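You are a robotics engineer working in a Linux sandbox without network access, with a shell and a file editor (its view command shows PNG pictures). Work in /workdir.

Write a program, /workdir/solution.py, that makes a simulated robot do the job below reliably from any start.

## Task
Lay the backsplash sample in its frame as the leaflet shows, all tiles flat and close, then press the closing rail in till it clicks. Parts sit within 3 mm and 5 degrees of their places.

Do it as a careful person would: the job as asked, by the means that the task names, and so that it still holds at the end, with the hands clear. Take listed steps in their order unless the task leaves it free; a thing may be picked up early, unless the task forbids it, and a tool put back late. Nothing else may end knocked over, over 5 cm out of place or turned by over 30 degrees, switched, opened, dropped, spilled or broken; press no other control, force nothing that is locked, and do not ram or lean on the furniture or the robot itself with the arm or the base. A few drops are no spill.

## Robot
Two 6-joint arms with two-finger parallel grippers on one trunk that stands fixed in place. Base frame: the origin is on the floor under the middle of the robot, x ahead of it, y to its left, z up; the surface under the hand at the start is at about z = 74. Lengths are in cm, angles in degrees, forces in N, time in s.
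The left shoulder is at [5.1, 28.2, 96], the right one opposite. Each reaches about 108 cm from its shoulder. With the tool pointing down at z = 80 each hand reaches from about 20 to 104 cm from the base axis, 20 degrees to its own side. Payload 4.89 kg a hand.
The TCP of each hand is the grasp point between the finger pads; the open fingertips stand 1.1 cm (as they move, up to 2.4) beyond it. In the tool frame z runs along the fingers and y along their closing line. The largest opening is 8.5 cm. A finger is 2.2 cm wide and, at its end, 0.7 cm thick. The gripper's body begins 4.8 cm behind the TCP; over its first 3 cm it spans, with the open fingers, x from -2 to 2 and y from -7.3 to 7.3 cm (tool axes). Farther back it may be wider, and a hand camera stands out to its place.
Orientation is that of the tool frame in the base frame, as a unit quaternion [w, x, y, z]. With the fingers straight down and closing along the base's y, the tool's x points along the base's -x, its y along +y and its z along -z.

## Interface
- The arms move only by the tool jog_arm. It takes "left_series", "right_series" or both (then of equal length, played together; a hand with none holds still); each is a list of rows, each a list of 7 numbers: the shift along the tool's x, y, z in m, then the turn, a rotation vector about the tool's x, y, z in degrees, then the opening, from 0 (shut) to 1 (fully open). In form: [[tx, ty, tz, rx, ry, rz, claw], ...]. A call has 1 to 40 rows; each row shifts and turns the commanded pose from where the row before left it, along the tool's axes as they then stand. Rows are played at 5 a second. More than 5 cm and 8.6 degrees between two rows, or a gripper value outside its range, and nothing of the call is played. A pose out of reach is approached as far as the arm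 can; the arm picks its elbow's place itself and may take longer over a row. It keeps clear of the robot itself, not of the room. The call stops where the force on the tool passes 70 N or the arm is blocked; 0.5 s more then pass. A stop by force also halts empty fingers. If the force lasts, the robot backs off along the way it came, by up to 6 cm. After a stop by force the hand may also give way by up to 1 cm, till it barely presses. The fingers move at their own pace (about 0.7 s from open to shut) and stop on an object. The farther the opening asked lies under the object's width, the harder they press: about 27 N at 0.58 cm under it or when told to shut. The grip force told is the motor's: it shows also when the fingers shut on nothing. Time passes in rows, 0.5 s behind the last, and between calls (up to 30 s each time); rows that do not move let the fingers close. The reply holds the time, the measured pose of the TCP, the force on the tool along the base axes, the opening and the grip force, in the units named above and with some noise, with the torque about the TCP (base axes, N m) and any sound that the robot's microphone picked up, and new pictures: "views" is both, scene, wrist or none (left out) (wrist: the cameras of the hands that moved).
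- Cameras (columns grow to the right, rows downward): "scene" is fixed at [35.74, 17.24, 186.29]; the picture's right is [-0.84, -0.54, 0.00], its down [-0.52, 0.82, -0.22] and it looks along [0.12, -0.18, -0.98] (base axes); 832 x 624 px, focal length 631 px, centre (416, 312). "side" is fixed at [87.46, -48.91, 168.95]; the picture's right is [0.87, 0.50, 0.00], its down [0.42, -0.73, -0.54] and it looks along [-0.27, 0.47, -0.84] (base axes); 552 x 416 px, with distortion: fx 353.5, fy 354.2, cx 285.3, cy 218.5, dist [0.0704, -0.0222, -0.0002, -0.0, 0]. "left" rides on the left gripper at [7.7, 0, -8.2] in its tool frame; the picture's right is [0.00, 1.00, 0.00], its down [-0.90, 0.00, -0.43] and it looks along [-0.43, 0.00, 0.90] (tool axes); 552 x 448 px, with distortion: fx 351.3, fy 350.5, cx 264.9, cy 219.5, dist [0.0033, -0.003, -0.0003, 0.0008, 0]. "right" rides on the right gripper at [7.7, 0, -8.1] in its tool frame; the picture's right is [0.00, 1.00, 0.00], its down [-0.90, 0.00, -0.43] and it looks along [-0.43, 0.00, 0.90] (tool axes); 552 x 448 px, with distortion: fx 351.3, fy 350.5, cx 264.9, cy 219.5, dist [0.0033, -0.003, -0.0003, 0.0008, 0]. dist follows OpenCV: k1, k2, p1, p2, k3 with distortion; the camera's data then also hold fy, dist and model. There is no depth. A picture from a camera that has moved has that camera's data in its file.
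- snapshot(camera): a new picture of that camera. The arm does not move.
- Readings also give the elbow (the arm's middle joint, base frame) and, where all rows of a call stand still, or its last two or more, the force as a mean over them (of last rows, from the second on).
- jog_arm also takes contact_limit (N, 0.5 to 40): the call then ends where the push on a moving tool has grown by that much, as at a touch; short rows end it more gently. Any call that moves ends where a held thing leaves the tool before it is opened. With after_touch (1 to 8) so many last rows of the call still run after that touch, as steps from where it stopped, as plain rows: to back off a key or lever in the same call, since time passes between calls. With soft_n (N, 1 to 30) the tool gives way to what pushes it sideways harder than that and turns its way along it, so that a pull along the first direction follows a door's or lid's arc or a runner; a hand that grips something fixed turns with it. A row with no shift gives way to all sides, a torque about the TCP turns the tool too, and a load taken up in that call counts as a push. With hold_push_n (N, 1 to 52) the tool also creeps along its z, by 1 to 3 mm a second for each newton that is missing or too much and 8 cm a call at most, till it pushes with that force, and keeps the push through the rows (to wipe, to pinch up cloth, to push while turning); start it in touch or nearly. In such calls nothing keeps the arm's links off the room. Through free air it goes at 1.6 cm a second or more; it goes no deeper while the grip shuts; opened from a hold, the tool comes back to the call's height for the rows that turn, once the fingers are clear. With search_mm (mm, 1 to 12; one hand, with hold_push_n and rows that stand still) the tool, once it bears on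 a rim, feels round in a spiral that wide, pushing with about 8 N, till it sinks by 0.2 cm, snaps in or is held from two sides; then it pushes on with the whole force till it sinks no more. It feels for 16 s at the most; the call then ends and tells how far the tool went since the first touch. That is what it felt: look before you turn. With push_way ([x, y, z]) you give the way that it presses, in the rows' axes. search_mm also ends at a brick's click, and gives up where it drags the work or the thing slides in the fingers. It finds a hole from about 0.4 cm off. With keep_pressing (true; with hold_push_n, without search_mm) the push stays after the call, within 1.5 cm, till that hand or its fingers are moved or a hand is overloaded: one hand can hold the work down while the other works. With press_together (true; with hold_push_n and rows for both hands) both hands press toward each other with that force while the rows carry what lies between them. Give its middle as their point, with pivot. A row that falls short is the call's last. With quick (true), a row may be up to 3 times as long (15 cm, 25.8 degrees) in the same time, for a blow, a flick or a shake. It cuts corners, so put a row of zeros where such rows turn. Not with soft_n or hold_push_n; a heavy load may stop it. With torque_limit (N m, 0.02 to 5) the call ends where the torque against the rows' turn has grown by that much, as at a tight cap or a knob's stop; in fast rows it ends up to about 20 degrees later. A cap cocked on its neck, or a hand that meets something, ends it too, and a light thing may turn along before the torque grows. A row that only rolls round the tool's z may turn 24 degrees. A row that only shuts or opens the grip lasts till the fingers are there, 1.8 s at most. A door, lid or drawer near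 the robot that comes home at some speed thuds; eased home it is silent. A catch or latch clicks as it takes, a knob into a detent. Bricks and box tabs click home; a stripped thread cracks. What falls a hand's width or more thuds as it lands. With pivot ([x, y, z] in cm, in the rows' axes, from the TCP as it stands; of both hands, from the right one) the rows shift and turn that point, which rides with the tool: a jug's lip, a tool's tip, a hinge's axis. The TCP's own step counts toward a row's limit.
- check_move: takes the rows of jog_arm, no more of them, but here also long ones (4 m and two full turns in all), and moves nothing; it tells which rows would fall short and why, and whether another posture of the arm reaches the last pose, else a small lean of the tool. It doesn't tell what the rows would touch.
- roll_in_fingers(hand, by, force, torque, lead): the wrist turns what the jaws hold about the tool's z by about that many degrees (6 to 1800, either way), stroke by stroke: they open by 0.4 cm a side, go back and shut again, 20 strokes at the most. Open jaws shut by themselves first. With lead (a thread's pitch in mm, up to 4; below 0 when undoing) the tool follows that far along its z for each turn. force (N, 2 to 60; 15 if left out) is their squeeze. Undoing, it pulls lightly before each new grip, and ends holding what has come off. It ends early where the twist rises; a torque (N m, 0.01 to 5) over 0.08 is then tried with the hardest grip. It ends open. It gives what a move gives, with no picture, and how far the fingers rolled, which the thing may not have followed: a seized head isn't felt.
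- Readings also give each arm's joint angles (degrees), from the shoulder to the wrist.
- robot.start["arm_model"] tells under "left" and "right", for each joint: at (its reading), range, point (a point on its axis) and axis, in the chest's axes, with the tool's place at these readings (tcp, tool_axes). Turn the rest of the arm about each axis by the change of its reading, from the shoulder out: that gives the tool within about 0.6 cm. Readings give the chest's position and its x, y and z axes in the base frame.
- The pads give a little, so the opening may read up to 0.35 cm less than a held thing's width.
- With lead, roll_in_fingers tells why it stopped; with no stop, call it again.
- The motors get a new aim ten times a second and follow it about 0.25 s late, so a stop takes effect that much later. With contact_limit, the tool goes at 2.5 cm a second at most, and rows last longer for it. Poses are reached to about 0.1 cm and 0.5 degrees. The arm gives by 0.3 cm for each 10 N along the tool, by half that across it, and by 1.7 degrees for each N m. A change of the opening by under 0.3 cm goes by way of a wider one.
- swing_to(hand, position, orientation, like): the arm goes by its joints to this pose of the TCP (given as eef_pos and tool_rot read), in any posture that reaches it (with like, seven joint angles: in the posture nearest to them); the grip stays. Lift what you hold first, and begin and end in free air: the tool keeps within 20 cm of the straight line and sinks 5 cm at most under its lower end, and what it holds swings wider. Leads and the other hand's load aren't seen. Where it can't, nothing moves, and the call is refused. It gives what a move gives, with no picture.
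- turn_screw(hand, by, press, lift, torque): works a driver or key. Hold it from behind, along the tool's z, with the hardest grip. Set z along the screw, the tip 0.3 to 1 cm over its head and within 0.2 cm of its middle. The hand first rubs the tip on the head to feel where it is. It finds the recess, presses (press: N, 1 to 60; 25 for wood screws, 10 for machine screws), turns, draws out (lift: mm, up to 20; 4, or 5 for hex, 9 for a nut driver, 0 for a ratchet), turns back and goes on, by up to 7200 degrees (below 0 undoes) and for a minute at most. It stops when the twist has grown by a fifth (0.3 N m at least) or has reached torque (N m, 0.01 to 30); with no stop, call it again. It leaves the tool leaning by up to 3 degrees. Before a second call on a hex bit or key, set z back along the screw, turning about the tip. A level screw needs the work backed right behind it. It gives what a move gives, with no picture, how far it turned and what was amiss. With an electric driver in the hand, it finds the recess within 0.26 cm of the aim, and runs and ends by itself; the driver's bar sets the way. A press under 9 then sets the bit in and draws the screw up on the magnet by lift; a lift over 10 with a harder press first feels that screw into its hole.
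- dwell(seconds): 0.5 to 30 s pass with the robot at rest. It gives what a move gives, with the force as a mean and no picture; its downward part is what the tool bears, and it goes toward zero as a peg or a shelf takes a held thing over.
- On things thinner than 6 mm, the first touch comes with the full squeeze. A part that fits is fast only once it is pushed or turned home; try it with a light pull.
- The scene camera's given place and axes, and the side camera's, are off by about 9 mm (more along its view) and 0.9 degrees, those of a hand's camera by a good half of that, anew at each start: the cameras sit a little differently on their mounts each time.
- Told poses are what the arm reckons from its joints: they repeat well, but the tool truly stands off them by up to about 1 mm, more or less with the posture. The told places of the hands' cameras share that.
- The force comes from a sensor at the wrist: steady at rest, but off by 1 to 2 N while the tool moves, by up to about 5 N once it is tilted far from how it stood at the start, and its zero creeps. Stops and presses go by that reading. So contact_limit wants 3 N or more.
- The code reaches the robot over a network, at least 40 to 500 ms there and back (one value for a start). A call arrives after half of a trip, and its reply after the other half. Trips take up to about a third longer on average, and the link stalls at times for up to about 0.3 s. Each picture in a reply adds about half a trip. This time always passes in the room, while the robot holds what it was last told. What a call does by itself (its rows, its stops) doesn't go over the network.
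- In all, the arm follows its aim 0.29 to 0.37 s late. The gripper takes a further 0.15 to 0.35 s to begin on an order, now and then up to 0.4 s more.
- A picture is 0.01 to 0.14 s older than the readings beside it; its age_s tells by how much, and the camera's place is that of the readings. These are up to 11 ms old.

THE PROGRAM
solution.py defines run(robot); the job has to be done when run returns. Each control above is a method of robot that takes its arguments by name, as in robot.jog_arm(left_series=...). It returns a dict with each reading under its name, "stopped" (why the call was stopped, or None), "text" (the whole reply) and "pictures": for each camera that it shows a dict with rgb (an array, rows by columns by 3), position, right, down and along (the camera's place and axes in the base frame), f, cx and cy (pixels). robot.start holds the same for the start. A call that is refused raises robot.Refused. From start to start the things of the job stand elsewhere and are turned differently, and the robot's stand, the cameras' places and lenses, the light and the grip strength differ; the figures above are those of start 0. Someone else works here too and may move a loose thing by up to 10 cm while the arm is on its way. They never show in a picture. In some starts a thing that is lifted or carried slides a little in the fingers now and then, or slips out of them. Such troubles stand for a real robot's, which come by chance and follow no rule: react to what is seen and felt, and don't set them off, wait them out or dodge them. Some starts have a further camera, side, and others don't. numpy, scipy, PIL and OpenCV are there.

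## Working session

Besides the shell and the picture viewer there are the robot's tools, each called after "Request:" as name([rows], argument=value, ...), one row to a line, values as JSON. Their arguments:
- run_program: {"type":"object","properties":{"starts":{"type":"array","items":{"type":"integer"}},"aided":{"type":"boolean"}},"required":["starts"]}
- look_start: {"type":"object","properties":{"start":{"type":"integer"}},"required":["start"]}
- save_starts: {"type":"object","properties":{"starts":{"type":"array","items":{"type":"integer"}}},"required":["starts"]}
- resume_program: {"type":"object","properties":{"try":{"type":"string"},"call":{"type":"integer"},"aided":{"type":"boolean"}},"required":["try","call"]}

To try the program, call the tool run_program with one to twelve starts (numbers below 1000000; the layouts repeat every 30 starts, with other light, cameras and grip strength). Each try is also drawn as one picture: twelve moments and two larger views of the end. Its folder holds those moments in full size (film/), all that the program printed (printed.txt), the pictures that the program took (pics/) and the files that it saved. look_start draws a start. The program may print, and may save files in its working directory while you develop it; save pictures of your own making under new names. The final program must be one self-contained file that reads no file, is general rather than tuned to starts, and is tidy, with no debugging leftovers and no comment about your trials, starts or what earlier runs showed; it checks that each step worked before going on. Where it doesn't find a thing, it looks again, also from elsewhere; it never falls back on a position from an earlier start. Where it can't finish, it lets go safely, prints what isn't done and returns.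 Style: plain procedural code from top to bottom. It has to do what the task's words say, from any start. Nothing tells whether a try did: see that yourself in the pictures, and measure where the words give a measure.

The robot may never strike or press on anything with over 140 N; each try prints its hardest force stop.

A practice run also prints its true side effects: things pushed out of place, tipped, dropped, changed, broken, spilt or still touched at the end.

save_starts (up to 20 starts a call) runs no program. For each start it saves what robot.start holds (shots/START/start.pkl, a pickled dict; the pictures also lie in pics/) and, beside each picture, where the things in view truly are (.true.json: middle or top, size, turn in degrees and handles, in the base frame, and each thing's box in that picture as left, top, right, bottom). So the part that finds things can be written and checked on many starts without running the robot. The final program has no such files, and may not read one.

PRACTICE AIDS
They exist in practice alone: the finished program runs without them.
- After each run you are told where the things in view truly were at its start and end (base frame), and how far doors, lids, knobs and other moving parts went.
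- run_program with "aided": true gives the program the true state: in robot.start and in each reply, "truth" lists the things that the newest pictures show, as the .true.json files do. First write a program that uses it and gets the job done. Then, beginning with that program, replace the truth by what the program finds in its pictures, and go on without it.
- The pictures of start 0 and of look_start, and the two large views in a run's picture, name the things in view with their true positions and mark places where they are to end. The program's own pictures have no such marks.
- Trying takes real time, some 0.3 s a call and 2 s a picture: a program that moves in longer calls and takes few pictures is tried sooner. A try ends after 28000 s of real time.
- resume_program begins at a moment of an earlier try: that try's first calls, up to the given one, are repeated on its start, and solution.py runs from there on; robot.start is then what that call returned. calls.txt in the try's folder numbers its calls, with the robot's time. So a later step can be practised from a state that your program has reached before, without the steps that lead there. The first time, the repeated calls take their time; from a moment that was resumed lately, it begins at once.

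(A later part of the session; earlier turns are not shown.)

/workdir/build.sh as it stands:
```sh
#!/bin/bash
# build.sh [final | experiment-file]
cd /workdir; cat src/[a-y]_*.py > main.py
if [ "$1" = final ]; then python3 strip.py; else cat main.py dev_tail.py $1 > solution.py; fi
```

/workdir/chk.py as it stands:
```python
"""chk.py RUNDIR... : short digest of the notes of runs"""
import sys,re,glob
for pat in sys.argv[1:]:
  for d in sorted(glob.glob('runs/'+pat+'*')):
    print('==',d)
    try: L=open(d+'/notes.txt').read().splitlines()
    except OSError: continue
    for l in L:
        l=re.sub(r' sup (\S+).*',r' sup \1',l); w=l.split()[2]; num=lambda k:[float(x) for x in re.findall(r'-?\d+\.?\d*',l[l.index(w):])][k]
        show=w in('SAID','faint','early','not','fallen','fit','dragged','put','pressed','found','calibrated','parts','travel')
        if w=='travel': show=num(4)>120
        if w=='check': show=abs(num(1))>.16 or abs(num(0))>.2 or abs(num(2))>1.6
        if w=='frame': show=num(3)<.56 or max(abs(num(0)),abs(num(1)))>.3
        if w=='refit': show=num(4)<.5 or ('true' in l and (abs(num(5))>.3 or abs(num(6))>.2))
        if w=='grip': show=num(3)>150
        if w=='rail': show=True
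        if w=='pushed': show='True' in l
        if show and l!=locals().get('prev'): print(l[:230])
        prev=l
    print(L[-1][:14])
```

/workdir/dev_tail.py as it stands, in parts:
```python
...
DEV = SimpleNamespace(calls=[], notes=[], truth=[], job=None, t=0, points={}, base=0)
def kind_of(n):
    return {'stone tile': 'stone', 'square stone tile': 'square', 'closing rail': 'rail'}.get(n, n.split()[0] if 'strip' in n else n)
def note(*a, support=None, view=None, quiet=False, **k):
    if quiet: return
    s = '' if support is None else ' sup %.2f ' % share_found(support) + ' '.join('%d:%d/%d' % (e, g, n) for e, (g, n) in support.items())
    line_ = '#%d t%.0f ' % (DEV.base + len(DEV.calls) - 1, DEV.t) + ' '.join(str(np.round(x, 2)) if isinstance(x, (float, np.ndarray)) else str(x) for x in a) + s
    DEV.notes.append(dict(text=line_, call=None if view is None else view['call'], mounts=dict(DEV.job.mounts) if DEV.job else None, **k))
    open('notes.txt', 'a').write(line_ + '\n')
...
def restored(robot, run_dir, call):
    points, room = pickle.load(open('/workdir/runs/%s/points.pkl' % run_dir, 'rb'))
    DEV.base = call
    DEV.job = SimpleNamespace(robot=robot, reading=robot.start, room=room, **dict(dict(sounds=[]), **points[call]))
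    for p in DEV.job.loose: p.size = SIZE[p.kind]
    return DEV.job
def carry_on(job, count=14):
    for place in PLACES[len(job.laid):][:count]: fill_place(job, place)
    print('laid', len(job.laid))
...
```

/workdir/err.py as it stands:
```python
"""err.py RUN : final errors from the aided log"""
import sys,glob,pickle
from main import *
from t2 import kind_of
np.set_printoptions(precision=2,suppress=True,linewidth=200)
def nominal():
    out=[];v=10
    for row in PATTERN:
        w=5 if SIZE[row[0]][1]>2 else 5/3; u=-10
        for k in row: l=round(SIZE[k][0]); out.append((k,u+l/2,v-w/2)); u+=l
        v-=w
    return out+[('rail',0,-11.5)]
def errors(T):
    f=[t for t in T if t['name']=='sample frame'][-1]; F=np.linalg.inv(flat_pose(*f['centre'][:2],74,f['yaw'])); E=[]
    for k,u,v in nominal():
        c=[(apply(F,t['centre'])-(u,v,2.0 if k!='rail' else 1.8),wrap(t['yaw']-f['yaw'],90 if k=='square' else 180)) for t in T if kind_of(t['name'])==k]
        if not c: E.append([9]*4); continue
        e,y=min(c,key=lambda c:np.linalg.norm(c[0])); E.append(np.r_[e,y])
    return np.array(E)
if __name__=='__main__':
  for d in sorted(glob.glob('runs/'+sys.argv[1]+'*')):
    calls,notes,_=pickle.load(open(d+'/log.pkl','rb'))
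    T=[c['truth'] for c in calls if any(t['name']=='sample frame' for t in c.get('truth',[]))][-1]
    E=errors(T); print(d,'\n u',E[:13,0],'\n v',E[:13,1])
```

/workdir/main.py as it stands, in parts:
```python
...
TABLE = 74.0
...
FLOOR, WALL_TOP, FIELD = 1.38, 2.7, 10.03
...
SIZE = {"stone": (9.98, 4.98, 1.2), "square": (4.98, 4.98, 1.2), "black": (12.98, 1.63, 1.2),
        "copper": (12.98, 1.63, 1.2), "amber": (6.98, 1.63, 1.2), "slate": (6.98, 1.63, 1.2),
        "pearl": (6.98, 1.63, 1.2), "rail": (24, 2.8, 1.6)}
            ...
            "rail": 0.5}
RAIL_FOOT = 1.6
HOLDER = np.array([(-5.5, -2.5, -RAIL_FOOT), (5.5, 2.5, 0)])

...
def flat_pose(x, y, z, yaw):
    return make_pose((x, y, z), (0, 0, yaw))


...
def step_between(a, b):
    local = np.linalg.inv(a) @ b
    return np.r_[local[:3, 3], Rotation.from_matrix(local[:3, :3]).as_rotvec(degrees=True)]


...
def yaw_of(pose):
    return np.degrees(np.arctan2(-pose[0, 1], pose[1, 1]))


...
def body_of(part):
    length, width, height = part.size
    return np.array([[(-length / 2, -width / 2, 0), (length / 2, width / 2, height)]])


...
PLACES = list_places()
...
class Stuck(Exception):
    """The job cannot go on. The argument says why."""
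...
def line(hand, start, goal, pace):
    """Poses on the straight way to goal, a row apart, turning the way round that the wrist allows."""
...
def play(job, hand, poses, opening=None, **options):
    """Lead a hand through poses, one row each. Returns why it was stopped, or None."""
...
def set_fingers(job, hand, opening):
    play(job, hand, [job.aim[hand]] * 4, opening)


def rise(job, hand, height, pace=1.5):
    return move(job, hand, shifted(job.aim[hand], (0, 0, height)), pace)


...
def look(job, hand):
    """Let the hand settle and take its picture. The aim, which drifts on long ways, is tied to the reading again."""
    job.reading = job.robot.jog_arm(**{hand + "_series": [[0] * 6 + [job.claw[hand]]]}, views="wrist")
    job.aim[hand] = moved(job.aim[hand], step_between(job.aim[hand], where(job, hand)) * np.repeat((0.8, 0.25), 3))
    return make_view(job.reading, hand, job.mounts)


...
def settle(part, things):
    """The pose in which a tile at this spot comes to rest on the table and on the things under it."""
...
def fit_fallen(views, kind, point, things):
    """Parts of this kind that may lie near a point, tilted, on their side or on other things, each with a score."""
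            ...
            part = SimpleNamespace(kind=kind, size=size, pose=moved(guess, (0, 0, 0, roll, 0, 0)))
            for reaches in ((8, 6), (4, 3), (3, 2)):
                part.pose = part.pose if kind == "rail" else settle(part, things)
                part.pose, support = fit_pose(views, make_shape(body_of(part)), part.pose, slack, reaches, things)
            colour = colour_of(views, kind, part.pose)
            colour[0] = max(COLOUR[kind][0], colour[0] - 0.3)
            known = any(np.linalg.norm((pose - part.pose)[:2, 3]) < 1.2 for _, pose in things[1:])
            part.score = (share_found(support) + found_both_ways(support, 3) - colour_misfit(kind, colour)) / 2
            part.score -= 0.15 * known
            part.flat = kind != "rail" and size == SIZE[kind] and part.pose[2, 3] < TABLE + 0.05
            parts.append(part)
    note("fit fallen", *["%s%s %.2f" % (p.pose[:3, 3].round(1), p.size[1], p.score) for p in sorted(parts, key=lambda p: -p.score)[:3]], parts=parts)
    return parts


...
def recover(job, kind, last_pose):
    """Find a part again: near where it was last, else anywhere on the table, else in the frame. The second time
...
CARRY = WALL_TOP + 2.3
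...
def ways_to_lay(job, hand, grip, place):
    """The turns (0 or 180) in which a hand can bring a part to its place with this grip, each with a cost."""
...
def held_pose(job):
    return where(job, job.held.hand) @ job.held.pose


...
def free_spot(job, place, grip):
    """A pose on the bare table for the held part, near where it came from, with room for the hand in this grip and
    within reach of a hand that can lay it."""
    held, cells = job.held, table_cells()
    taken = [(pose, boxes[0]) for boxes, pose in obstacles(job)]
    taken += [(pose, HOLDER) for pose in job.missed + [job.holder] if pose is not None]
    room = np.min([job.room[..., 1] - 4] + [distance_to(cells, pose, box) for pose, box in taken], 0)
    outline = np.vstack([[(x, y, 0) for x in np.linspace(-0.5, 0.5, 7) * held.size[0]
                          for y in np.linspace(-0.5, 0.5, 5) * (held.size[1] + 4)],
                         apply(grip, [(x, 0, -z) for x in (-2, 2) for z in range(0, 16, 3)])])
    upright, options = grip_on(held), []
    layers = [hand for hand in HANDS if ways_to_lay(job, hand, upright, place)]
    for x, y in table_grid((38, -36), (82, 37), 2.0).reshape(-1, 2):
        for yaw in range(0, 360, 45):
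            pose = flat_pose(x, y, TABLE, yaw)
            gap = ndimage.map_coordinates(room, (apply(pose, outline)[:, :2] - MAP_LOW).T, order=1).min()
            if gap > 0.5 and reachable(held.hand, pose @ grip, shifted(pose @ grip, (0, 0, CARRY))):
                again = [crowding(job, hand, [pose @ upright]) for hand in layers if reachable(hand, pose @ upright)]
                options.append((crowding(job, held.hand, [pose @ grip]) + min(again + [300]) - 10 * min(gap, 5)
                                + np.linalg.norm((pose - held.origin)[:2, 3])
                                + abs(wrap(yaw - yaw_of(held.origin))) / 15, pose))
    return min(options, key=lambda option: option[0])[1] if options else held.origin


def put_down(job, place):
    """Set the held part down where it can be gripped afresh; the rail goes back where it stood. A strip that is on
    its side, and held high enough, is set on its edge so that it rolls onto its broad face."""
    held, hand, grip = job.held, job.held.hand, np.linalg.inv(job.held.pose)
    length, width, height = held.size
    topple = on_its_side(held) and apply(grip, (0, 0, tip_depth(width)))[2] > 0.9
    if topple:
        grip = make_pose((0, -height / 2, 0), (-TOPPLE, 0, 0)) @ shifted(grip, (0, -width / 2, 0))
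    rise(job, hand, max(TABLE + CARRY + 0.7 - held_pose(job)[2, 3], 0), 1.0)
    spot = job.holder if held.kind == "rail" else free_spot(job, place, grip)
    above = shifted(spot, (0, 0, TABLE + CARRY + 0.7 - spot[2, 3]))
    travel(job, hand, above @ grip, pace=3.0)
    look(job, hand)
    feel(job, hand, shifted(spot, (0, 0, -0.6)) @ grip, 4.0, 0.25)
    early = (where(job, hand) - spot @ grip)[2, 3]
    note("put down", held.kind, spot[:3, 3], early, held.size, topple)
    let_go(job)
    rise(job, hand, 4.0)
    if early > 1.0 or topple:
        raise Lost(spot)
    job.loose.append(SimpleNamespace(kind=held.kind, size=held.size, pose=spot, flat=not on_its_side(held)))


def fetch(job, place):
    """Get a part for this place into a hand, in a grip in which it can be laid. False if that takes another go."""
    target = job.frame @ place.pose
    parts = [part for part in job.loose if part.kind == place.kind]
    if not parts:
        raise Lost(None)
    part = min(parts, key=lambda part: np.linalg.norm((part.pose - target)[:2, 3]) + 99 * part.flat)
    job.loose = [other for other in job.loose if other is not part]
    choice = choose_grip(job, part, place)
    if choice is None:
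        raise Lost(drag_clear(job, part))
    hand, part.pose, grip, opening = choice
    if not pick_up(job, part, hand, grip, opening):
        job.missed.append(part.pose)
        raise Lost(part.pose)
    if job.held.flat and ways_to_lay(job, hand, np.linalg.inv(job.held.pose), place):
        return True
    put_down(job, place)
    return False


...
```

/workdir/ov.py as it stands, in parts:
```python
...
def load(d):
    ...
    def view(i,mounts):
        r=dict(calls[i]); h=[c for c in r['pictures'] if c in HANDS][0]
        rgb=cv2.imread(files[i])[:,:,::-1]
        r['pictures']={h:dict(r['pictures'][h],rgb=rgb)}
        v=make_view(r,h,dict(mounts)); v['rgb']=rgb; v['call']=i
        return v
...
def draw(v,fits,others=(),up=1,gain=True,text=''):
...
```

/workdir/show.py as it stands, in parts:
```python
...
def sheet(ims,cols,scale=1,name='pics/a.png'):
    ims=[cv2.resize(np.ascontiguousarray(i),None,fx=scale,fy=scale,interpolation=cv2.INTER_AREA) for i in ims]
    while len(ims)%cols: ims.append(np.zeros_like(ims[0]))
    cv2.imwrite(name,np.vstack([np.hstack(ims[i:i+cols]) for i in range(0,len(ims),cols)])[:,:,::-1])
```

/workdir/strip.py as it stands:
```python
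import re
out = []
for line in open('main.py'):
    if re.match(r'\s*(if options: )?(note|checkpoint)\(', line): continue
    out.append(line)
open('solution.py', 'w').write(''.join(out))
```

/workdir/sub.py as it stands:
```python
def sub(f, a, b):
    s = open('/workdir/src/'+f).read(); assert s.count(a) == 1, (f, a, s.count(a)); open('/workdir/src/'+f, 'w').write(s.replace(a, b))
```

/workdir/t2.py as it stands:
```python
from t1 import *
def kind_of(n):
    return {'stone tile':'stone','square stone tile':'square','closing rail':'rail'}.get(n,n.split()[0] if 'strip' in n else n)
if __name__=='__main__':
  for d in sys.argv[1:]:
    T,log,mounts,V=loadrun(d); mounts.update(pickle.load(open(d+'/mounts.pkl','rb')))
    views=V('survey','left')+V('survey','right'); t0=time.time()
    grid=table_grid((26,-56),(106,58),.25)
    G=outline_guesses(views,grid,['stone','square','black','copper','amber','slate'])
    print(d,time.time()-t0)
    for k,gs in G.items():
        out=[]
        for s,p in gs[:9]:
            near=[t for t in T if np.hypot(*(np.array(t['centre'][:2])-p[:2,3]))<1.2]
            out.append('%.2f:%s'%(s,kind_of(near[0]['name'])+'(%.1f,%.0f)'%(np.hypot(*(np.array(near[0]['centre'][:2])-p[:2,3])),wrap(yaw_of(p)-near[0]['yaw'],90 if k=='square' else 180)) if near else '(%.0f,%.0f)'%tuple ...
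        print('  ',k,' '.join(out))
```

```bash
cd /workdir; python3 err.py 027; python3 chk.py 027 | grep -v -e ' parts ' -e pressed -e 'rail at' -e ' found ' -e calibrated -e snap -e ' pres' -e ' fallen [a-z]' | cut -c1-170
```

```text
runs/027_start213 
 u [ 0.03  0.03 -0.03  0.08  0.04  0.15  0.02  0.12 -0.04 -0.04 -0.04 -0.03 -0.03] 
 v [0.09 0.11 0.1  0.12 0.11 0.14 0.13 0.15 0.13 0.1  0.17 0.19 0.11]
runs/027_start302 
 u [ 0.06 -0.03  0.05  0.05 -0.01  0.09  0.03  0.04 -0.09 -0.08 -0.08 -0.06 -0.06] 
 v [0.08 0.03 0.16 0.01 0.13 0.08 0.19 0.14 0.16 0.2  0.14 0.17 0.02]
runs/027_start303 
 u [ 0.03  0.03 -0.03  0.08  0.05  0.05  0.02  0.02 -0.04 -0.04 -0.04 -0.03  0.07] 
 v [0.09 0.01 0.1  0.12 0.21 0.14 0.13 0.15 0.13 0.2  0.17 0.19 0.11]
runs/027_start305 
 u [-0.06 -0.11 -0.01  0.05 -0.03  0.01  0.02  0.07 -0.02 -0.1  -0.11 -0.07 -0.1 ] 
 v [0.09 0.07 0.11 0.16 0.18 0.13 0.19 0.14 0.17 0.18 0.08 0.07 0.14]
runs/027_start307 
 u [-0.17 -0.16 -0.05 -0.05 -0.09  0.01 -0.03  0.07 -0.02 -0.12 -0.11 -0.04  0.06] 
 v [ 0.02  0.07  0.01  0.16  0.07  0.12  0.04  0.2  -0.06  0.09  0.16  0.02  0.17]
runs/027_start309 
 u [ 0.02  0.14 -0.    0.11 -0.03  0.09 -0.04  0.08 -0.08 -0.07 -0.05 -0.03 -0.11] 
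 v [0.17 0.06 0.19 0.08 0.16 0.16 0.12 0.11 0.12 0.1  0.07 0.13 0.04]
runs/027_start310 
 u [-0.03 -0.03 -0.07  0.03 -0.05  0.06 -0.02 -0.01 -0.06 -0.06 -0.06 -0.07 -0.07] 
 v [ 0.01 -0.01  0.07  0.05  0.09  0.06  0.11  0.08  0.17  0.1   0.03  0.11 -0.02]
runs/027_start311 
 u [-0.17 -0.17 -0.13 -0.02 -0.06 -0.05 -0.08  0.02 -0.04 -0.14 -0.14 -0.03 -0.03] 
 v [-0.01  0.12  0.1   0.12  0.01  0.14  0.13  0.15  0.03  0.1   0.17  0.09  0.11]
runs/027_start315 
 u [ 0.03  0.03  0.07  0.07  0.04  0.04  0.02  0.02 -0.04 -0.14 -0.14 -0.13 -0.13] 
 v [ 0.09  0.01  0.09  0.02  0.11  0.04  0.13  0.05  0.13  0.1  -0.03  0.19  0.01]
runs/027_start316 
 u [-0.04 -0.03  0.05  0.05 -0.01  0.09 -0.07  0.04  0.01 -0.08 -0.08 -0.06 -0.06] 
 v [0.08 0.03 0.06 0.11 0.13 0.08 0.19 0.14 0.16 0.2  0.14 0.17 0.02]
== runs/027_start213
#84 t204 faint stone (48.0,24.5)0.90 (38.0,10.6)0.85 (51.6,-58.4)0.32 (51.7,-35.8)0.17
#84 t204 faint stone (38.0,10.6)0.85 (51.6,-58.4)0.32 (51.7,-35.8)0.17 (53.8,-27.1)0.15
#138 t351 fit fallen [ 61.6 -26.2  74. ]1.2 0.80 [ 61.6 -26.2  74. ]1.2 0.80 [ 61.6 -26.2  74. ]1.2 0.80
#167 t417 frame [-0.04  0.01  0.2 ] 0.54 sup 0.61
#251 t588 frame [-0.02 -0.03  0.15] 0.52 sup 0.53
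#361 t811 frame [ 0.01  0.06 -0.04] 0.54 sup 0.60
== runs/027_start302
== runs/027_start303
#163 t379 SAID stopped in row 1 (right hand): the held thing left the tool; the commanded pose is now the measured one
#169 t395 fit fallen [ 33.7 -19.5  74. ]1.63 0.81 [ 33.7 -19.5  74. ]1.63 0.81 [ 33.7 -19.5  74. ]1.63 0.81
#190 t445 check black [-0.01  0.17 -0.38] true[-0.02  0.02  0.02] y0.3 tilt0 sup 0.78
#197 t456 check black [ 0.01  0.18 -0.04] true[-0.04  0.02  0.02] y0.3 tilt0 sup 0.69
#336 t752 early [-0.55 -0.02  1.68  0.11  4.29 -0.19] true[-0.06 -0.06 -0.67] y-0.6 tilt4
#340 t767 put down stone [58. 36. 74.] 0.69 (9.98, 4.98, 1.2) False
== runs/027_start305
#78 t206 frame [ 0.03 -0.03 -0.04] 0.5 sup 0.59
== runs/027_start307
#124 t303 frame [ 0.02  0.09 -0.07] 0.43 sup 0.50
== runs/027_start309
#79 t198 SAID stopped in row 11 (left hand): the held thing left the tool; the commanded pose is now the measured one
#86 t215 fit fallen [60.8 11.9 74. ]4.98 0.75 [60.8 11.9 74. ]4.98 0.75 [60.8 11.9 74. ]4.98 0.75
#313 t723 SAID stopped in row 9 (left hand): the held thing left the tool; the commanded pose is now the measured one
#320 t740 fit fallen [48.7 25.7 74. ]4.98 1.00 [48.7 25.7 74. ]4.98 1.00 [48.7 25.7 74. ]4.98 1.00
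== runs/027_start310
#78 t196 frame [ 0.01  0.03 -0.29] 0.54 sup 0.60
#188 t437 fit fallen [ 39.4 -21.9  74. ]1.63 0.91 [ 39.4 -21.9  74. ]1.63 0.91 [ 39.4 -21.9  74. ]1.63 0.91
#196 t462 frame [-0.01  0.02  0.05] 0.54 sup 0.82
#281 t651 frame [0.02 0.02 0.01] 0.52 sup 0.55
== runs/027_start311
#55 t142 SAID stopped in row 6 (left hand): the held thing left the tool; the commanded pose is now the measured one
#62 t157 fit fallen [65.4 27.8 74. ]4.98 0.80 [65.4 27.8 74. ]4.98 0.80 [65.4 27.8 74. ]4.98 0.80
#90 t218 SAID stopped in row 10 (left hand): the held thing left the tool; the commanded pose is now the measured one
#97 t237 fit fallen [45.1  9.8 74.9]4.98 0.90 [45.1  9.8 74.9]4.98 0.90 [45.1  9.8 74.9]4.98 0.89
#107 t267 put down stone [38.  8. 74.] 0.01 (9.98, 4.98, 1.2) False
#335 t752 frame [-0.03 -0.06 -0.04] 0.54 sup 0.64
== runs/027_start315
#78 t197 frame [ 0.03 -0.07  0.06] 0.52 sup 0.62
#95 t235 refit black [-0.37 -0.05  0.   -1.34] 1.0 true[ 0.4 -0.   0. ] y0.3 tilt0 sup 0.64
#166 t388 fit fallen [38.3  1.7 74. ]1.2 0.67 [38.2  1.7 74. ]1.2 0.66 [38.2  1.7 74. ]1.2 0.66
== runs/027_start316
#141 t330 SAID stopped in row 6 (right hand): the held thing left the tool; the commanded pose is now the measured one
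#148 t347 fit fallen [ 51.2 -24.9  74. ]1.63 0.90 [ 51.2 -24.9  74. ]1.63 0.90 [ 51.2 -24.9  74. ]1.63 0.90
#191 t441 check black [ 0.02  0.19 -0.08] true[0.02 0.04 0.02] y0.6 tilt0 sup 0.71
#198 t452 check black [ 0.01  0.18 -0.08] true[0.01 0.06 0.02] y0.6 tilt0 sup 0.71
```

```bash
cd /workdir && cat x3.py x4.py; awk '{n=substr($1,2)+0} (n>=125&&n<=140)' runs/027_start213/notes.txt | cut -c1-170;  awk '{n=substr($1,2)+0} (n>=175&&n<=189)' runs/027_start310/notes.txt | cut -c1-170; awk '{n=substr($1,2)+0} (n>=155&&n<=170)' runs/027_start315/notes.txt | cut -c1-170
```

```text
def flip(job, kind):
    part = [p for p in job.loose if p.kind == kind][0]
    job.loose = [p for p in job.loose if p is not part]
    opts = [(crowding(job, h, T) + posture(h, T[0]).stretch, h, T) for h in HANDS for turn in (90, -90) for s in (1, -1)
            for T in [[moved(part.pose @ tool_down((0, 0, 0.85), turn, s * a), (0, 0, -0.5, 0, 0, 0)) @ make_pose((0, 0, -0.9)) for a in (40, -40)]] if reachable(h, *T)]
    _, hand, (a, b) = min(opts, key=lambda o: o[0])
    take_turn(job, hand); travel(job, hand, shifted(a, (0, 0, 6)), 8.5); look(job, hand)
    feel(job, hand, a, 4, 0.3); set_fingers(job, hand, 0); print('ends', job.reading[hand + '_width'])
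    rise(job, hand, 4); move(job, hand, shifted(b, (0, 0, 4))); feel(job, hand, b, 4, 0.3)
    set_fingers(job, hand, 8.5); rise(job, hand, 5)
    print('flipped found', recover(job, kind, part.pose), [(p.size, p.flat) for p in job.loose if p.kind == kind])
def unlay(job):
    place = job.laid.pop()
    print('unlaid found', recover(job, place.kind, job.frame @ place.pose), [(p.pose[:3, 3], p.flat) for p in job.loose if p.kind == place.kind])
def experiment(robot):
    job = restored(robot, '015_start27', 187)
    part = [p for p in job.loose if p.kind == 'copper'][0]
    part.pose = shifted(part.pose, (-5, 4, 0))
    carry_on(job, 1)
    unlay(job); carry_on(job, 1)
    flip(job, 'pearl'); carry_on(job, 1)
    look_again(job); print(len(job.loose))
    carry_on(job, 2)
    unlay(job); carry_on(job)
    withdraw(job)

def flip(job, kind):
    part = [p for p in job.loose if p.kind == kind][0]
    job.loose = [p for p in job.loose if p is not part]
    opts = [(crowding(job, h, T) + posture(h, T[0]).stretch, h, T) for h in HANDS for turn in (90, -90) for s in (1, -1)
            for T in [[moved(part.pose @ tool_down((0, 0, 0.85), turn, s * a), (0, 0, -0.5, 0, 0, 0)) @ make_pose((0, 0, -0.9)) for a in (40, -40)]] if reachable(h, *T)]
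    _, hand, (a, b) = min(opts, key=lambda o: o[0])
    take_turn(job, hand); travel(job, hand, shifted(a, (0, 0, 6)), 8.5); look(job, hand)
    feel(job, hand, a, 4, 0.3); set_fingers(job, hand, 0); print('ends', job.reading[hand + '_width'])
    rise(job, hand, 4); move(job, hand, shifted(b, (0, 0, 4))); feel(job, hand, b, 4, 0.3)
    set_fingers(job, hand, 8.5); rise(job, hand, 5)
    print('flipped found', recover(job, kind, part.pose), [(p.size, p.flat) for p in job.loose if p.kind == kind])
def unlay(job):
    place = job.laid.pop()
    print('unlaid found', recover(job, place.kind, job.frame @ place.pose), [(p.pose[:3, 3], p.flat) for p in job.loose if p.kind == place.kind])
def experiment(robot):
    job = restored(robot, '015_start27', 187)
    place = PLACES[7]
    fetch(job, place)
    job.held.origin = flat_pose(48, -22, 74, -60)
    put_down(job, place)
    for k in range(2):
        flip(job, 'pearl')
        if k == 0:
            for p in job.loose:
                if p.kind == 'pearl': p.size, p.flat = SIZE['pearl'], True
        for attempt in range(6):
            try:
                if fetch(job, place): print('ready', attempt); break
            except Lost as lost: print('lost', recover(job, 'pearl', lost.args[0]), [(p.size, p.flat) for p in job.loose if p.kind == 'pearl'])
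        put_down(job, place)
#128 t325 frame [-0.01 -0.06 -0.03] 0.79 sup 0.86 13:16/45 15:43/43 18:3/3 19:4/4 27:2/2 30:32/34 31:38/39 39:1/3 42:14/16 43:13/13 49:27/27 51:27/27 54:1/1 55:2/2
#128 t325 check stone [-0.04 -0.04  0.15] true[-0.11  0.03  0.02] y0.3 tilt0 sup 0.83 0:20/20 3:19/19 6:9/9 7:0/10
#128 t325 checkpoint 2
#128 t325 grip black [ 61.75 -26.25  74.  ] -12.77 right [0. 0.] 3.63 0.0
#131 t333 refit black [0.13 0.03 0.   0.79] 0.59 true[0.01 0.04 0.  ] y0.2 tilt0 sup 0.55 1:17/32 3:19/32 4:0/3 6:4/4 7:0/2
#138 t351 frame [ 0.07 -0.    0.25] 0.71 sup 0.76 1:62/67 6:3/3 7:67/98 13:17/30 15:2/13 19:5/5 30:7/7 31:8/8 37:3/6 39:1/2 42:58/65 43:61/78 49:17/17 51:0/9 55:1/1
#138 t351 fallen black [ 61.75 -26.25  74.  ]
#138 t351 fit fallen [ 61.6 -26.2  74. ]1.2 0.80 [ 61.6 -26.2  74. ]1.2 0.80 [ 61.6 -26.2  74. ]1.2 0.80
#138 t351 checkpoint 2
#138 t351 grip black [ 61.72 -26.17  74.  ] -12.74 right [0. 0.] 3.63 0.0
#140 t358 refit black [ 0.06 -0.03  0.   -0.1 ] 1.0 true[0.01 0.07 0.  ] y0.4 tilt0 sup 0.56 1:5/32 3:31/31 4:0/3 6:4/4 7:0/2
#175 t408 pushed [ 0.03 -0.03 -0.01 -0.   -0.11  0.05] False [0.0, 0.7, 0.1]
#179 t413 frame [ 0.    0.04 -0.11] 0.89 sup 0.94 13:39/42 15:41/41 18:3/3 19:3/3 27:2/2 30:30/30 31:30/30 39:2/2 42:16/30 43:30/30 49:26/26 51:25/25 54:1/1 55:1/1
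#179 t413 check black [0.01 0.04 0.01] true[-0.02 -0.04  0.02] y0.3 tilt0 sup 0.85 0:23/25 3:21/25 6:0/2 7:2/2
#179 t413 checkpoint 6
#179 t413 grip copper [ 39.5 -22.   74. ] -22.65 right [0. 0.] 3.63 0.0
#181 t418 refit copper [0.11 0.07 0.   1.62] 0.5 true[-0.01  0.04  0.  ] y0.4 tilt0 sup 0.90 1:30/31 3:31/31 4:1/3 6:2/4 7:0/2
#188 t437 frame [-0.03 -0.03 -0.04] 0.83 sup 0.91 1:23/30 7:28/29 13:7/7 19:1/1 37:0/1 39:1/1 42:14/15 43:19/19 49:3/3 51:4/4
#188 t437 fallen copper [ 39.5 -22.   74. ]
#188 t437 fit fallen [ 39.4 -21.9  74. ]1.63 0.91 [ 39.4 -21.9  74. ]1.63 0.91 [ 39.4 -21.9  74. ]1.63 0.91
#188 t437 checkpoint 6
#188 t437 grip copper [ 39.45 -21.93  74.  ] -22.6 right [0. 0.] 3.63 0.0
#156 t363 frame [ 0.09 -0.   -0.15] 0.9 sup 0.94 13:41/42 15:40/40 18:3/3 19:3/3 27:2/2 30:30/30 31:27/30 39:1/2 42:22/31 43:26/27 49:26/26 51:25/25 54:1/1 55:1/1
#156 t363 check slate [0.03 0.02 0.14] true[0.04 0.06 0.02] y0.6 tilt0 sup 1.00 0:12/12 3:13/13 6:2/2 7:2/2
#156 t363 checkpoint 5
#156 t363 grip black [38.25  1.75 74.  ] -18.74 left [0. 0.] 3.63 0.0
#159 t372 refit black [-0.13 -0.    0.   -3.33] 0.5 true[-0.   -0.08  0.  ] y-0.7 tilt0 sup 0.59 1:25/31 3:14/31 4:1/3 6:2/4 7:0/2
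#166 t388 frame [-0.   -0.03  0.06] 0.76 sup 0.86 1:77/98 6:6/6 7:16/16 13:25/25 15:16/25 19:1/1 25:2/2 30:14/14 31:13/13 37:1/5 39:1/1 42:49/50 43:41/41 49:15/15 51:4/15
#166 t388 fallen black [38.25  1.75 74.  ]
#166 t388 fit fallen [38.3  1.7 74. ]1.2 0.67 [38.2  1.7 74. ]1.2 0.66 [38.2  1.7 74. ]1.2 0.66
```

```bash
cd /workdir
grep 'checkpoint 13' runs/027_start302/notes.txt runs/027_start310/notes.txt
cat > x6.py <<'E'

def drop(job, place, share):
    for attempt in range(6):
        try:
            if fetch(job, place): break
        except Lost as lost: recover(job, place.kind, lost.args[0])
    else: raise Stuck('not fetched')
    held, hand = job.held, job.held.hand
    _, turn = min(ways_to_lay(job, hand, np.linalg.inv(held.pose), place))
    way = line(hand, job.aim[hand], job.frame @ place.pose @ flat_pose(0, -0.05, CARRY - FLOOR + 0.7, turn) @ np.linalg.inv(held.pose), 3.0)
    if share: play(job, hand, way[:int(share * len(way))])
    last, job.held = held_pose(job), None
    set_fingers(job, hand, held.size[1] + 0.8); rise(job, hand, 3); look(job, hand)
    note('DROPPED', share, last[:3, 3], [(t['centre'], t['yaw'], t['tilt']) for t in DEV.calls[-1].get('truth', []) if kind_of(t['name']) == place.kind])
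    recover(job, place.kind, last)
def experiment(robot):
    job = restored(robot, RUN, CALL)
    for share in SHARES: drop(job, PLACES[13], share)
    carry_on(job)
E
echo "RUN, CALL, SHARES = '027_start302', $(grep 'checkpoint 13' runs/027_start302/notes.txt | head -1 | sed -E 's/#([0-9]+).*/\1/'), (0, 0.25, 0.6, 1.0)" > x6p.py; cat x6p.py; ./build.sh "x6.py x6p.py"
```

```text
runs/027_start302/notes.txt:#332 t843 checkpoint 13
runs/027_start310/notes.txt:#338 t776 checkpoint 13
RUN, CALL, SHARES = '027_start302', 332, (0, 0.25, 0.6, 1.0)
```

Request:
resume_program(try="027_start302", call=332, aided=true)

```text
start 302: the program ran to its end; ended at 1329 s after 186 calls; force stops 0; side effects: none; picture: runs/028_start302/film.png
truly, at the start (base frame, cm): sample frame middle [70.8, 6.1, 75.3], turned -88.0 degrees; stone tile middle [61.2, 25.0, 74.6], turned -89.0 degrees; stone tile middle [62.4, 39.8, 74.6], turned -96.0 degrees; black strip middle [52.4, -16.9, 74.6], turned -33.0 degrees; amber strip middle [61.3, -34.7, 74.6], turned -173.0 degrees; slate strip middle [45.7, 8.3, 74.6], turned 168.0 degrees; black strip middle [71.9, -16.3, 74.6], turned -110.0 degrees; copper strip middle [61.2, -21.1, 74.6], turned -87.0 degrees; pearl strip middle [43.6, -26.7, 74.6], turned -28.0 degrees; square stone tile middle [43.4, 37.4, 74.6], turned -91.0 degrees; stone tile middle [72.3, 26.7, 74.6], turned 14.0 degrees; square stone tile middle [76.4, -37.9, 74.6], turned -20.0 degrees; stone tile middle [53.0, 28.1, 74.6], turned -90.0 degrees; stone tile middle [87.9, 35.5, 74.6], turned 58.0 degrees; closing rail middle [82.6, -22.8, 75.9], turned -90.0 degrees; drilled stile middle [63.6, -42.5, 85.4], turned -90.0 degrees
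truly, at the end (base frame, cm): sample frame middle [70.8, 6.1, 75.3], turned -88.0 degrees; stone tile middle [78.5, 1.4, 76.0], turned 92.0 degrees; stone tile middle [63.1, 10.9, 76.0], turned 92.0 degrees; black strip middle [73.5, 2.6, 76.0], turned 92.0 degrees; amber strip middle [75.2, -0.3, 76.0], turned -88.0 degrees; slate strip middle [73.2, 12.7, 76.0], turned 92.0 degrees; black strip middle [75.0, 9.7, 76.0], turned 92.0 degrees; copper strip middle [71.7, 9.6, 76.0], turned 92.0 degrees; pearl strip middle [72.0, -0.4, 76.0], turned 92.0 degrees; square stone tile middle [68.2, 13.6, 76.0], turned -178.0 degrees; stone tile middle [78.2, 11.3, 76.0], turned -88.0 degrees; square stone tile middle [68.7, -1.4, 76.0], turned 1.0 degrees; stone tile middle [68.5, 6.1, 76.0], turned -88.0 degrees; stone tile middle [63.5, 0.9, 76.0], turned 91.0 degrees; closing rail middle [76.8, -16.1, 75.4], turned -128.0 degrees; leaflet middle [97.5, 5.2, 87.3], turned -90.0 degrees
Looking for the rail part.
Looking for the rail part.
Looking for the rail part.
Looking for the rail part.
The left hand was stopped on its way: fell short
Looking for the rail part.
^^^^^^^^^^^
  File "solution.py", line 1536, in experiment
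    carry_on(job)
    ~~~~~~~~^^^^^
  File "solution.py", line 1509, in carry_on
    for place in PLACES[len(job.laid):][:count]: fill_place(job, place)
                                                 ~~~~~~~~~~^^^^^^^^^^^^
  File "solution.py", line 1433, in fill_place
    if fetch(job, place) and fit(job, place, attempt):
       ~~~~~^^^^^^^^^^^^
  File "solution.py", line 1229, in fetch
    raise Lost(drag_clear(job, part))
               ~~~~~~~~~~^^^^^^^^^^^
  File "solution.py", line 1099, in drag_clear
    raise Stuck(f"the fingers cannot get at the {part.kind} part")
<run_path>.Stuck: the fingers cannot get at the rail part
```

```bash
cd /workdir; sed -E 's/ sup ([0-9.]+).*/ sup \1/' runs/028_start302/notes.txt | grep -v -e ' frame ' -e ' fallen rail' -e 'travel' | cut -c1-190
```

```text
#332 t843 grip rail [ 82.5  -22.75  75.6 ] -1.67 right [0. 0.] 4.8 0.0
#337 t858 refit rail [-0.08 -0.03  0.09  0.02] 0.99 true[ 0.03 -0.07 -0.09] y-0.0 tilt0 sup 0.91
#340 t865 gripped rail 2.8 44.6 [-0.05  0.03  0.04  0.16  0.   -0.15]
#344 t872 DROPPED 0 [ 82.51 -22.85  79.03] [([82.6, -22.9, 75.9], -88.0, 0)]
#351 t894 fit fallen [ 82.6 -22.8  75.5]2.8 0.89 [ 82.6 -22.8  75.5]2.8 0.89 [ 82.6 -22.8  75.6]2.8 0.88
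#351 t894 grip rail [ 82.64 -22.78  75.54] -2.07 right [0. 0.] 4.8 0.0
#355 t910 refit rail [0.03 0.04 0.08 0.15] 0.97 true[-0.15 -0.01 -0.02] y0.1 tilt0 sup 0.90
#358 t917 gripped rail 2.8 45.4 [ 0.04 -0.05 -0.04  0.28  0.08  0.24]
#363 t928 put down rail [ 82.53 -22.83  75.69] -0.02 (24, 2.8, 1.6) False
#366 t933 grip rail [ 82.53 -22.83  75.69] -1.66 right [0. 0.] 4.8 0.0
#370 t943 refit rail [-0.06 -0.04 -0.12  0.07] 1.0 true[-0.11 -0.03  0.04] y-0.1 tilt0 sup 0.89
#373 t950 gripped rail 2.8 45.0 [ 0.01  0.01  0.06 -0.    0.   -0.24]
#378 t959 DROPPED 0.25 [ 77.5  -16.65  79.11] [([77.5, -16.7, 75.2], -128.0, 0)]
#385 t979 fit fallen [ 77.5 -16.7  74.9]2.8 0.94 [ 77.5 -16.7  74.9]2.8 0.94 [ 77.5 -16.7  74.9]2.8 0.94
#385 t979 grip rail [ 77.48 -16.7   74.91] -5.53 right [0. 0.] 4.8 0.0
#389 t996 refit rail [-0.11  0.02  0.22  0.03] 0.5 true[ 0.12 -0.04 -0.24] y0.3 tilt0 sup 0.95
#392 t1003 gripped rail 2.8 44.8 [-0.01 -0.05  0.05 -0.05  0.06 -0.21]
#397 t1014 put down rail [ 82.53 -22.83  75.69] 0.17 (24, 2.8, 1.6) False
#400 t1020 grip rail [ 82.53 -22.83  75.69] -1.66 right [0. 0.] 4.8 0.0
#404 t1030 refit rail [ 0.09  0.05 -0.01 -0.12] 0.98 true[-0.06 -0.12 -0.08] y0.1 tilt0 sup 0.87
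#407 t1038 gripped rail 2.8 45.1 [ 0.07 -0.02 -0.   -0.16  0.16 -0.02]
#412 t1049 DROPPED 0.6 [69.34 -6.57 79.36] [([68.6, -9.7, 75.2], 172.0, 180)]
#419 t1067 fit fallen [68.5 -9.8 74. ]2.8 0.80 [68.7 -9.6 74.6]2.8 0.79 [68.6 -9.6 74.1]2.8 0.77
#419 t1067 grip rail [68.54 -9.79 74.01] 8.28 right [0. 0.] 4.0 0.0
#423 t1083 refit rail [ 0.05 -0.03  0.02 -0.01] 0.5 true[-0.01 -0.06  0.87] y-0.3 tilt180 sup 0.61
#426 t1090 gripped rail 2.87 45.4 [-0.03 -0.   -0.02  0.    0.15 -0.02]
#431 t1104 put down rail [ 82.53 -22.83  75.69] 0.05 (24, 2.8, 1.6) False
#434 t1110 grip rail [ 82.53 -22.83  75.69] -1.66 right [0. 0.] 4.8 0.0
#438 t1120 refit rail [ 0.02 -0.01 -0.06 -0.07] 1.0 true[-0.09 -0.06  0.87] y0.1 tilt180 sup 0.83
#441 t1127 gripped rail 2.8 45.4 [-0.05  0.01  0.05 -0.08  0.08 -0.14]
#446 t1140 DROPPED 1.0 [59.22  5.78 79.55] [([59.2, 5.8, 76.6], 92.0, 180)]
#453 t1157 fit fallen [59.4  5.8 75.4]2.8 0.93 [59.   5.8 75.3]2.8 0.79 [70.2 -4.3 75.3]2.8 0.79
#453 t1157 checkpoint 13
#453 t1157 grip rail [59.36  5.8  75.4 ] -10.2 left [0. 0.] 4.8 0.0
#458 t1179 refit rail [ 0.09 -0.11 -0.09  0.16] 0.98 true[-0.1  -0.02  1.  ] y0.3 tilt180 sup 0.98
#461 t1186 gripped rail 2.8 44.3 [-0.02  0.07 -0.46 -0.35 -0.36 -0.04]
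#466 t1197 put down rail [ 82.53 -22.83  75.69] 3.73 (24, 2.8, 1.6) False
#476 t1216 fit fallen [ 75.9 -15.3  75.3]2.8 0.59 [ 76.1 -15.6  74.9]2.8 0.54 [ 75.9 -15.4  74.9]2.8 0.46
#489 t1248 parts 0 ['rail']
#511 t1297 parts 0 ['rail']
#511 t1297 faint rail (75.8,-15.5)0.39 (59.7,-50.8)0.29 (66.5,-50.9)0.24 (63.2,-67.5)0.23
#518 t1329 fit fallen [73.8  6.1 75.4]2.8 0.77 [70.4 16.6 75.2]2.8 0.72 [81.5  4.8 77. ]2.8 0.59
#518 t1329 checkpoint 13
```

View /workdir/runs/028_start302/film.png

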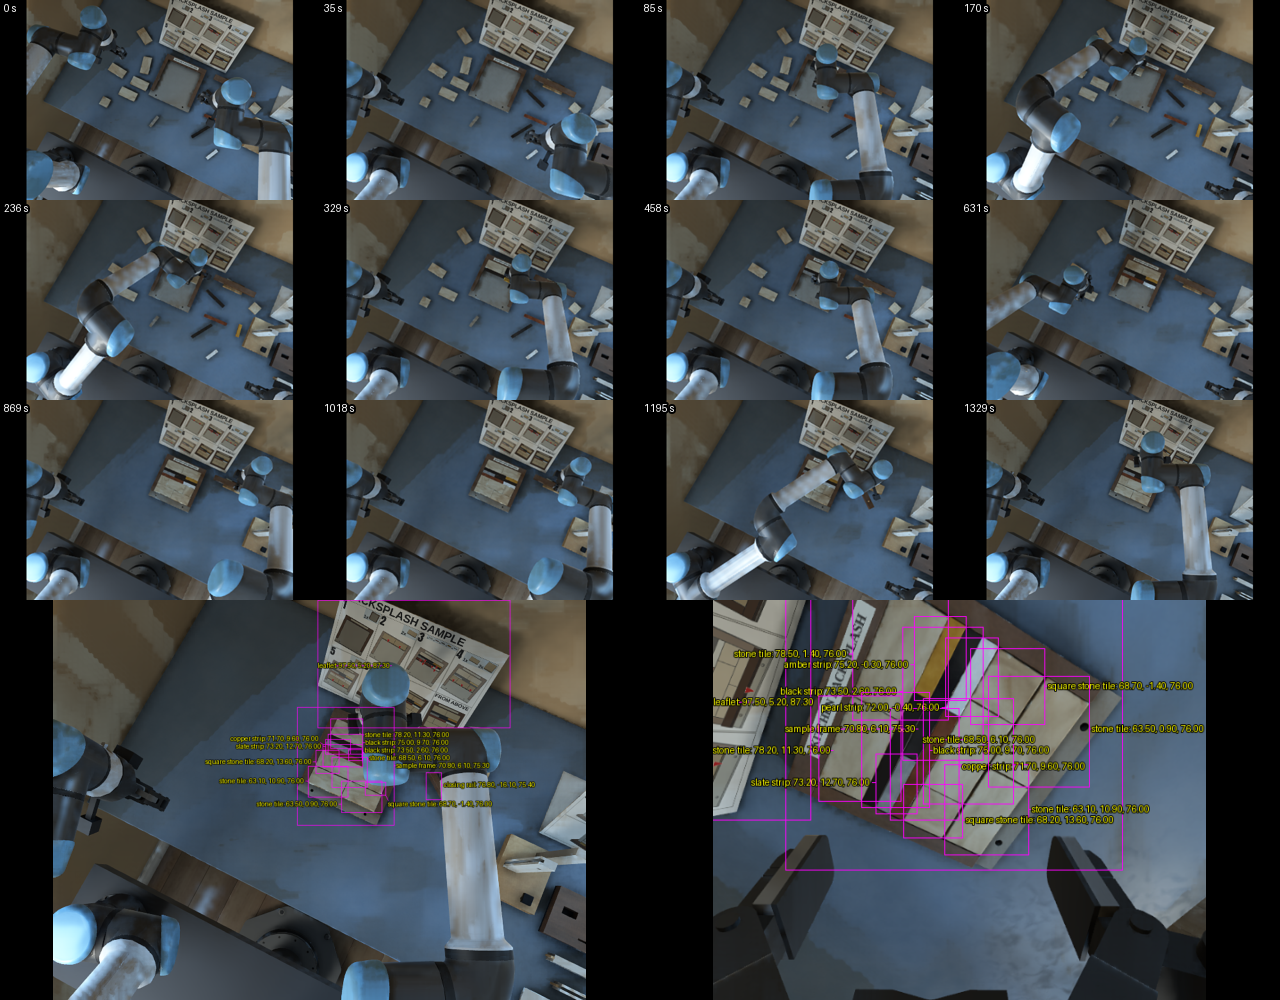

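```bash
cd /workdir && python3 - <<'E'
from sub import sub
sub('a_geometry.py','RAIL_FOOT = 1.6\n','PEGS, RAIL_FOOT = 0.9, 1.6\n')
f='e_picking.py'
sub(f,'''            pose = flat_pose(x, y, TABLE, yaw)
''','''            pose = flat_pose(x, y, TABLE + PEGS * (held.kind == "rail"), yaw)
''')
sub(f,'''    """Set the held part down where it can be gripped afresh; the rail goes back where it stood. A strip that is on
    its side, and held high enough, is set on its edge so that it rolls onto its broad face."""
''','''    """Set the held part down where it can be gripped afresh. A strip that is on its side, and held high enough, is
    set on its edge so that it rolls onto its broad face."""
''')
sub(f,'''    spot = job.holder if held.kind == "rail" else free_spot(job, place, grip)
''','''    spot = free_spot(job, place, grip)
''')
sub(f,'''        raise Stuck(f"the fingers cannot get at the {part.kind} part")
''','''        job.missed.append(part.pose)
        return part.pose
''')
f='d_finding.py'
sub(f,'''            part.score -= 0.15 * known
            part.flat = kind != "rail" and size == SIZE[kind] and part.pose[2, 3] < TABLE + 0.05
''','''            sunk = (settle(part, things) - part.pose)[2, 3]
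            part.score -= 0.15 * known + 0.4 * max(sunk - 0.5, 0)
            part.flat = size == SIZE[kind] and part.pose[2, 2] > 0.9997 and (kind == "rail" or part.pose[2, 3] < TABLE + 0.1)
''')
E
grep -n "def settle" -A9 src/d_finding.py | head -3; ./build.sh; cat > t49.py <<'E'
from ov import *
from t2 import kind_of
import main
main.note=lambda *a,**k:None
d=sys.argv[1]; calls,notes,T,view=load(d); ims=[]
for n in notes:
    if 'fallen' in n:
        kind,last,idx,things,frame=n['fallen']; V=[view(i,n['mounts']) for i in idx]
        P=sorted(fit_fallen(V,kind,np.r_[last[:2,3],TABLE+FLOOR],things),key=lambda p:-p.score)
        t=[t for i in idx for t in calls[i].get('truth',[]) if kind_of(t['name'])==kind][:1]
        alt=[p for p in P if np.linalg.norm((p.pose-P[0].pose)[:2,3])>1.5]
        print(n['text'].split()[0],*['%s %.2f flat %s tilt %s |'%(p.pose[:3,3].round(1),p.score,p.flat,step_between(flat_pose(0,0,0,yaw_of(p.pose)),p.pose)[3:5].round(1)) for p in P[:1]+alt[:1]],[(t['centre'],t['tilt']) for t in t])
        ims.append(draw(V[1],[(body_of(P[0]),P[0].pose)]))
sheet(ims,3,1)
E
python3 t49.py 028_start302
```

```text
261:def settle(part, things):
262-    """The pose in which a tile at this spot comes to rest on the table and on the things under it."""
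263-    level = flat_pose(*part.pose[:2, 3], TABLE, yaw_of(part.pose))
#351 [ 82.6 -22.8  75.5] 0.89 flat False tilt [-2.1  0.4] | [72.  -6.1 76.8] 0.49 flat False tilt [-48.3  13. ] | [([82.6, -22.9, 75.9], 0)]
#385 [ 77.5 -16.7  74.9] 0.94 flat True tilt [-0.5 -0.2] | [ 79.6 -14.   74.9] 0.54 flat True tilt [1.1 0. ] | [([77.5, -16.7, 75.2], 0)]
#419 [68.5 -9.8 74. ] 0.80 flat False tilt [8.7 0.1] | [71.6 -4.6 76.1] 0.25 flat False tilt [-31.9  -0. ] | [([68.6, -9.7, 75.2], 180)]
#453 [59.4  5.8 75.4] 0.93 flat False tilt [-1.4 -0.3] | [70.4 -3.8 76.9] 0.48 flat False tilt [55.2 -0.1] | [([59.2, 5.8, 76.6], 180)]
#476 [ 75.9 -15.3  75.3] 0.59 flat False tilt [60.3 -1.8] | [([76.8, -16.1, 75.4], 90)]
#518 [81.5  4.8 77. ] 0.59 flat False tilt [50.6  0. ] | [71.1 16.3 76.2] 0.53 flat False tilt [-66.4   5. ] | [([76.8, -16.1, 75.4], 90)]
```

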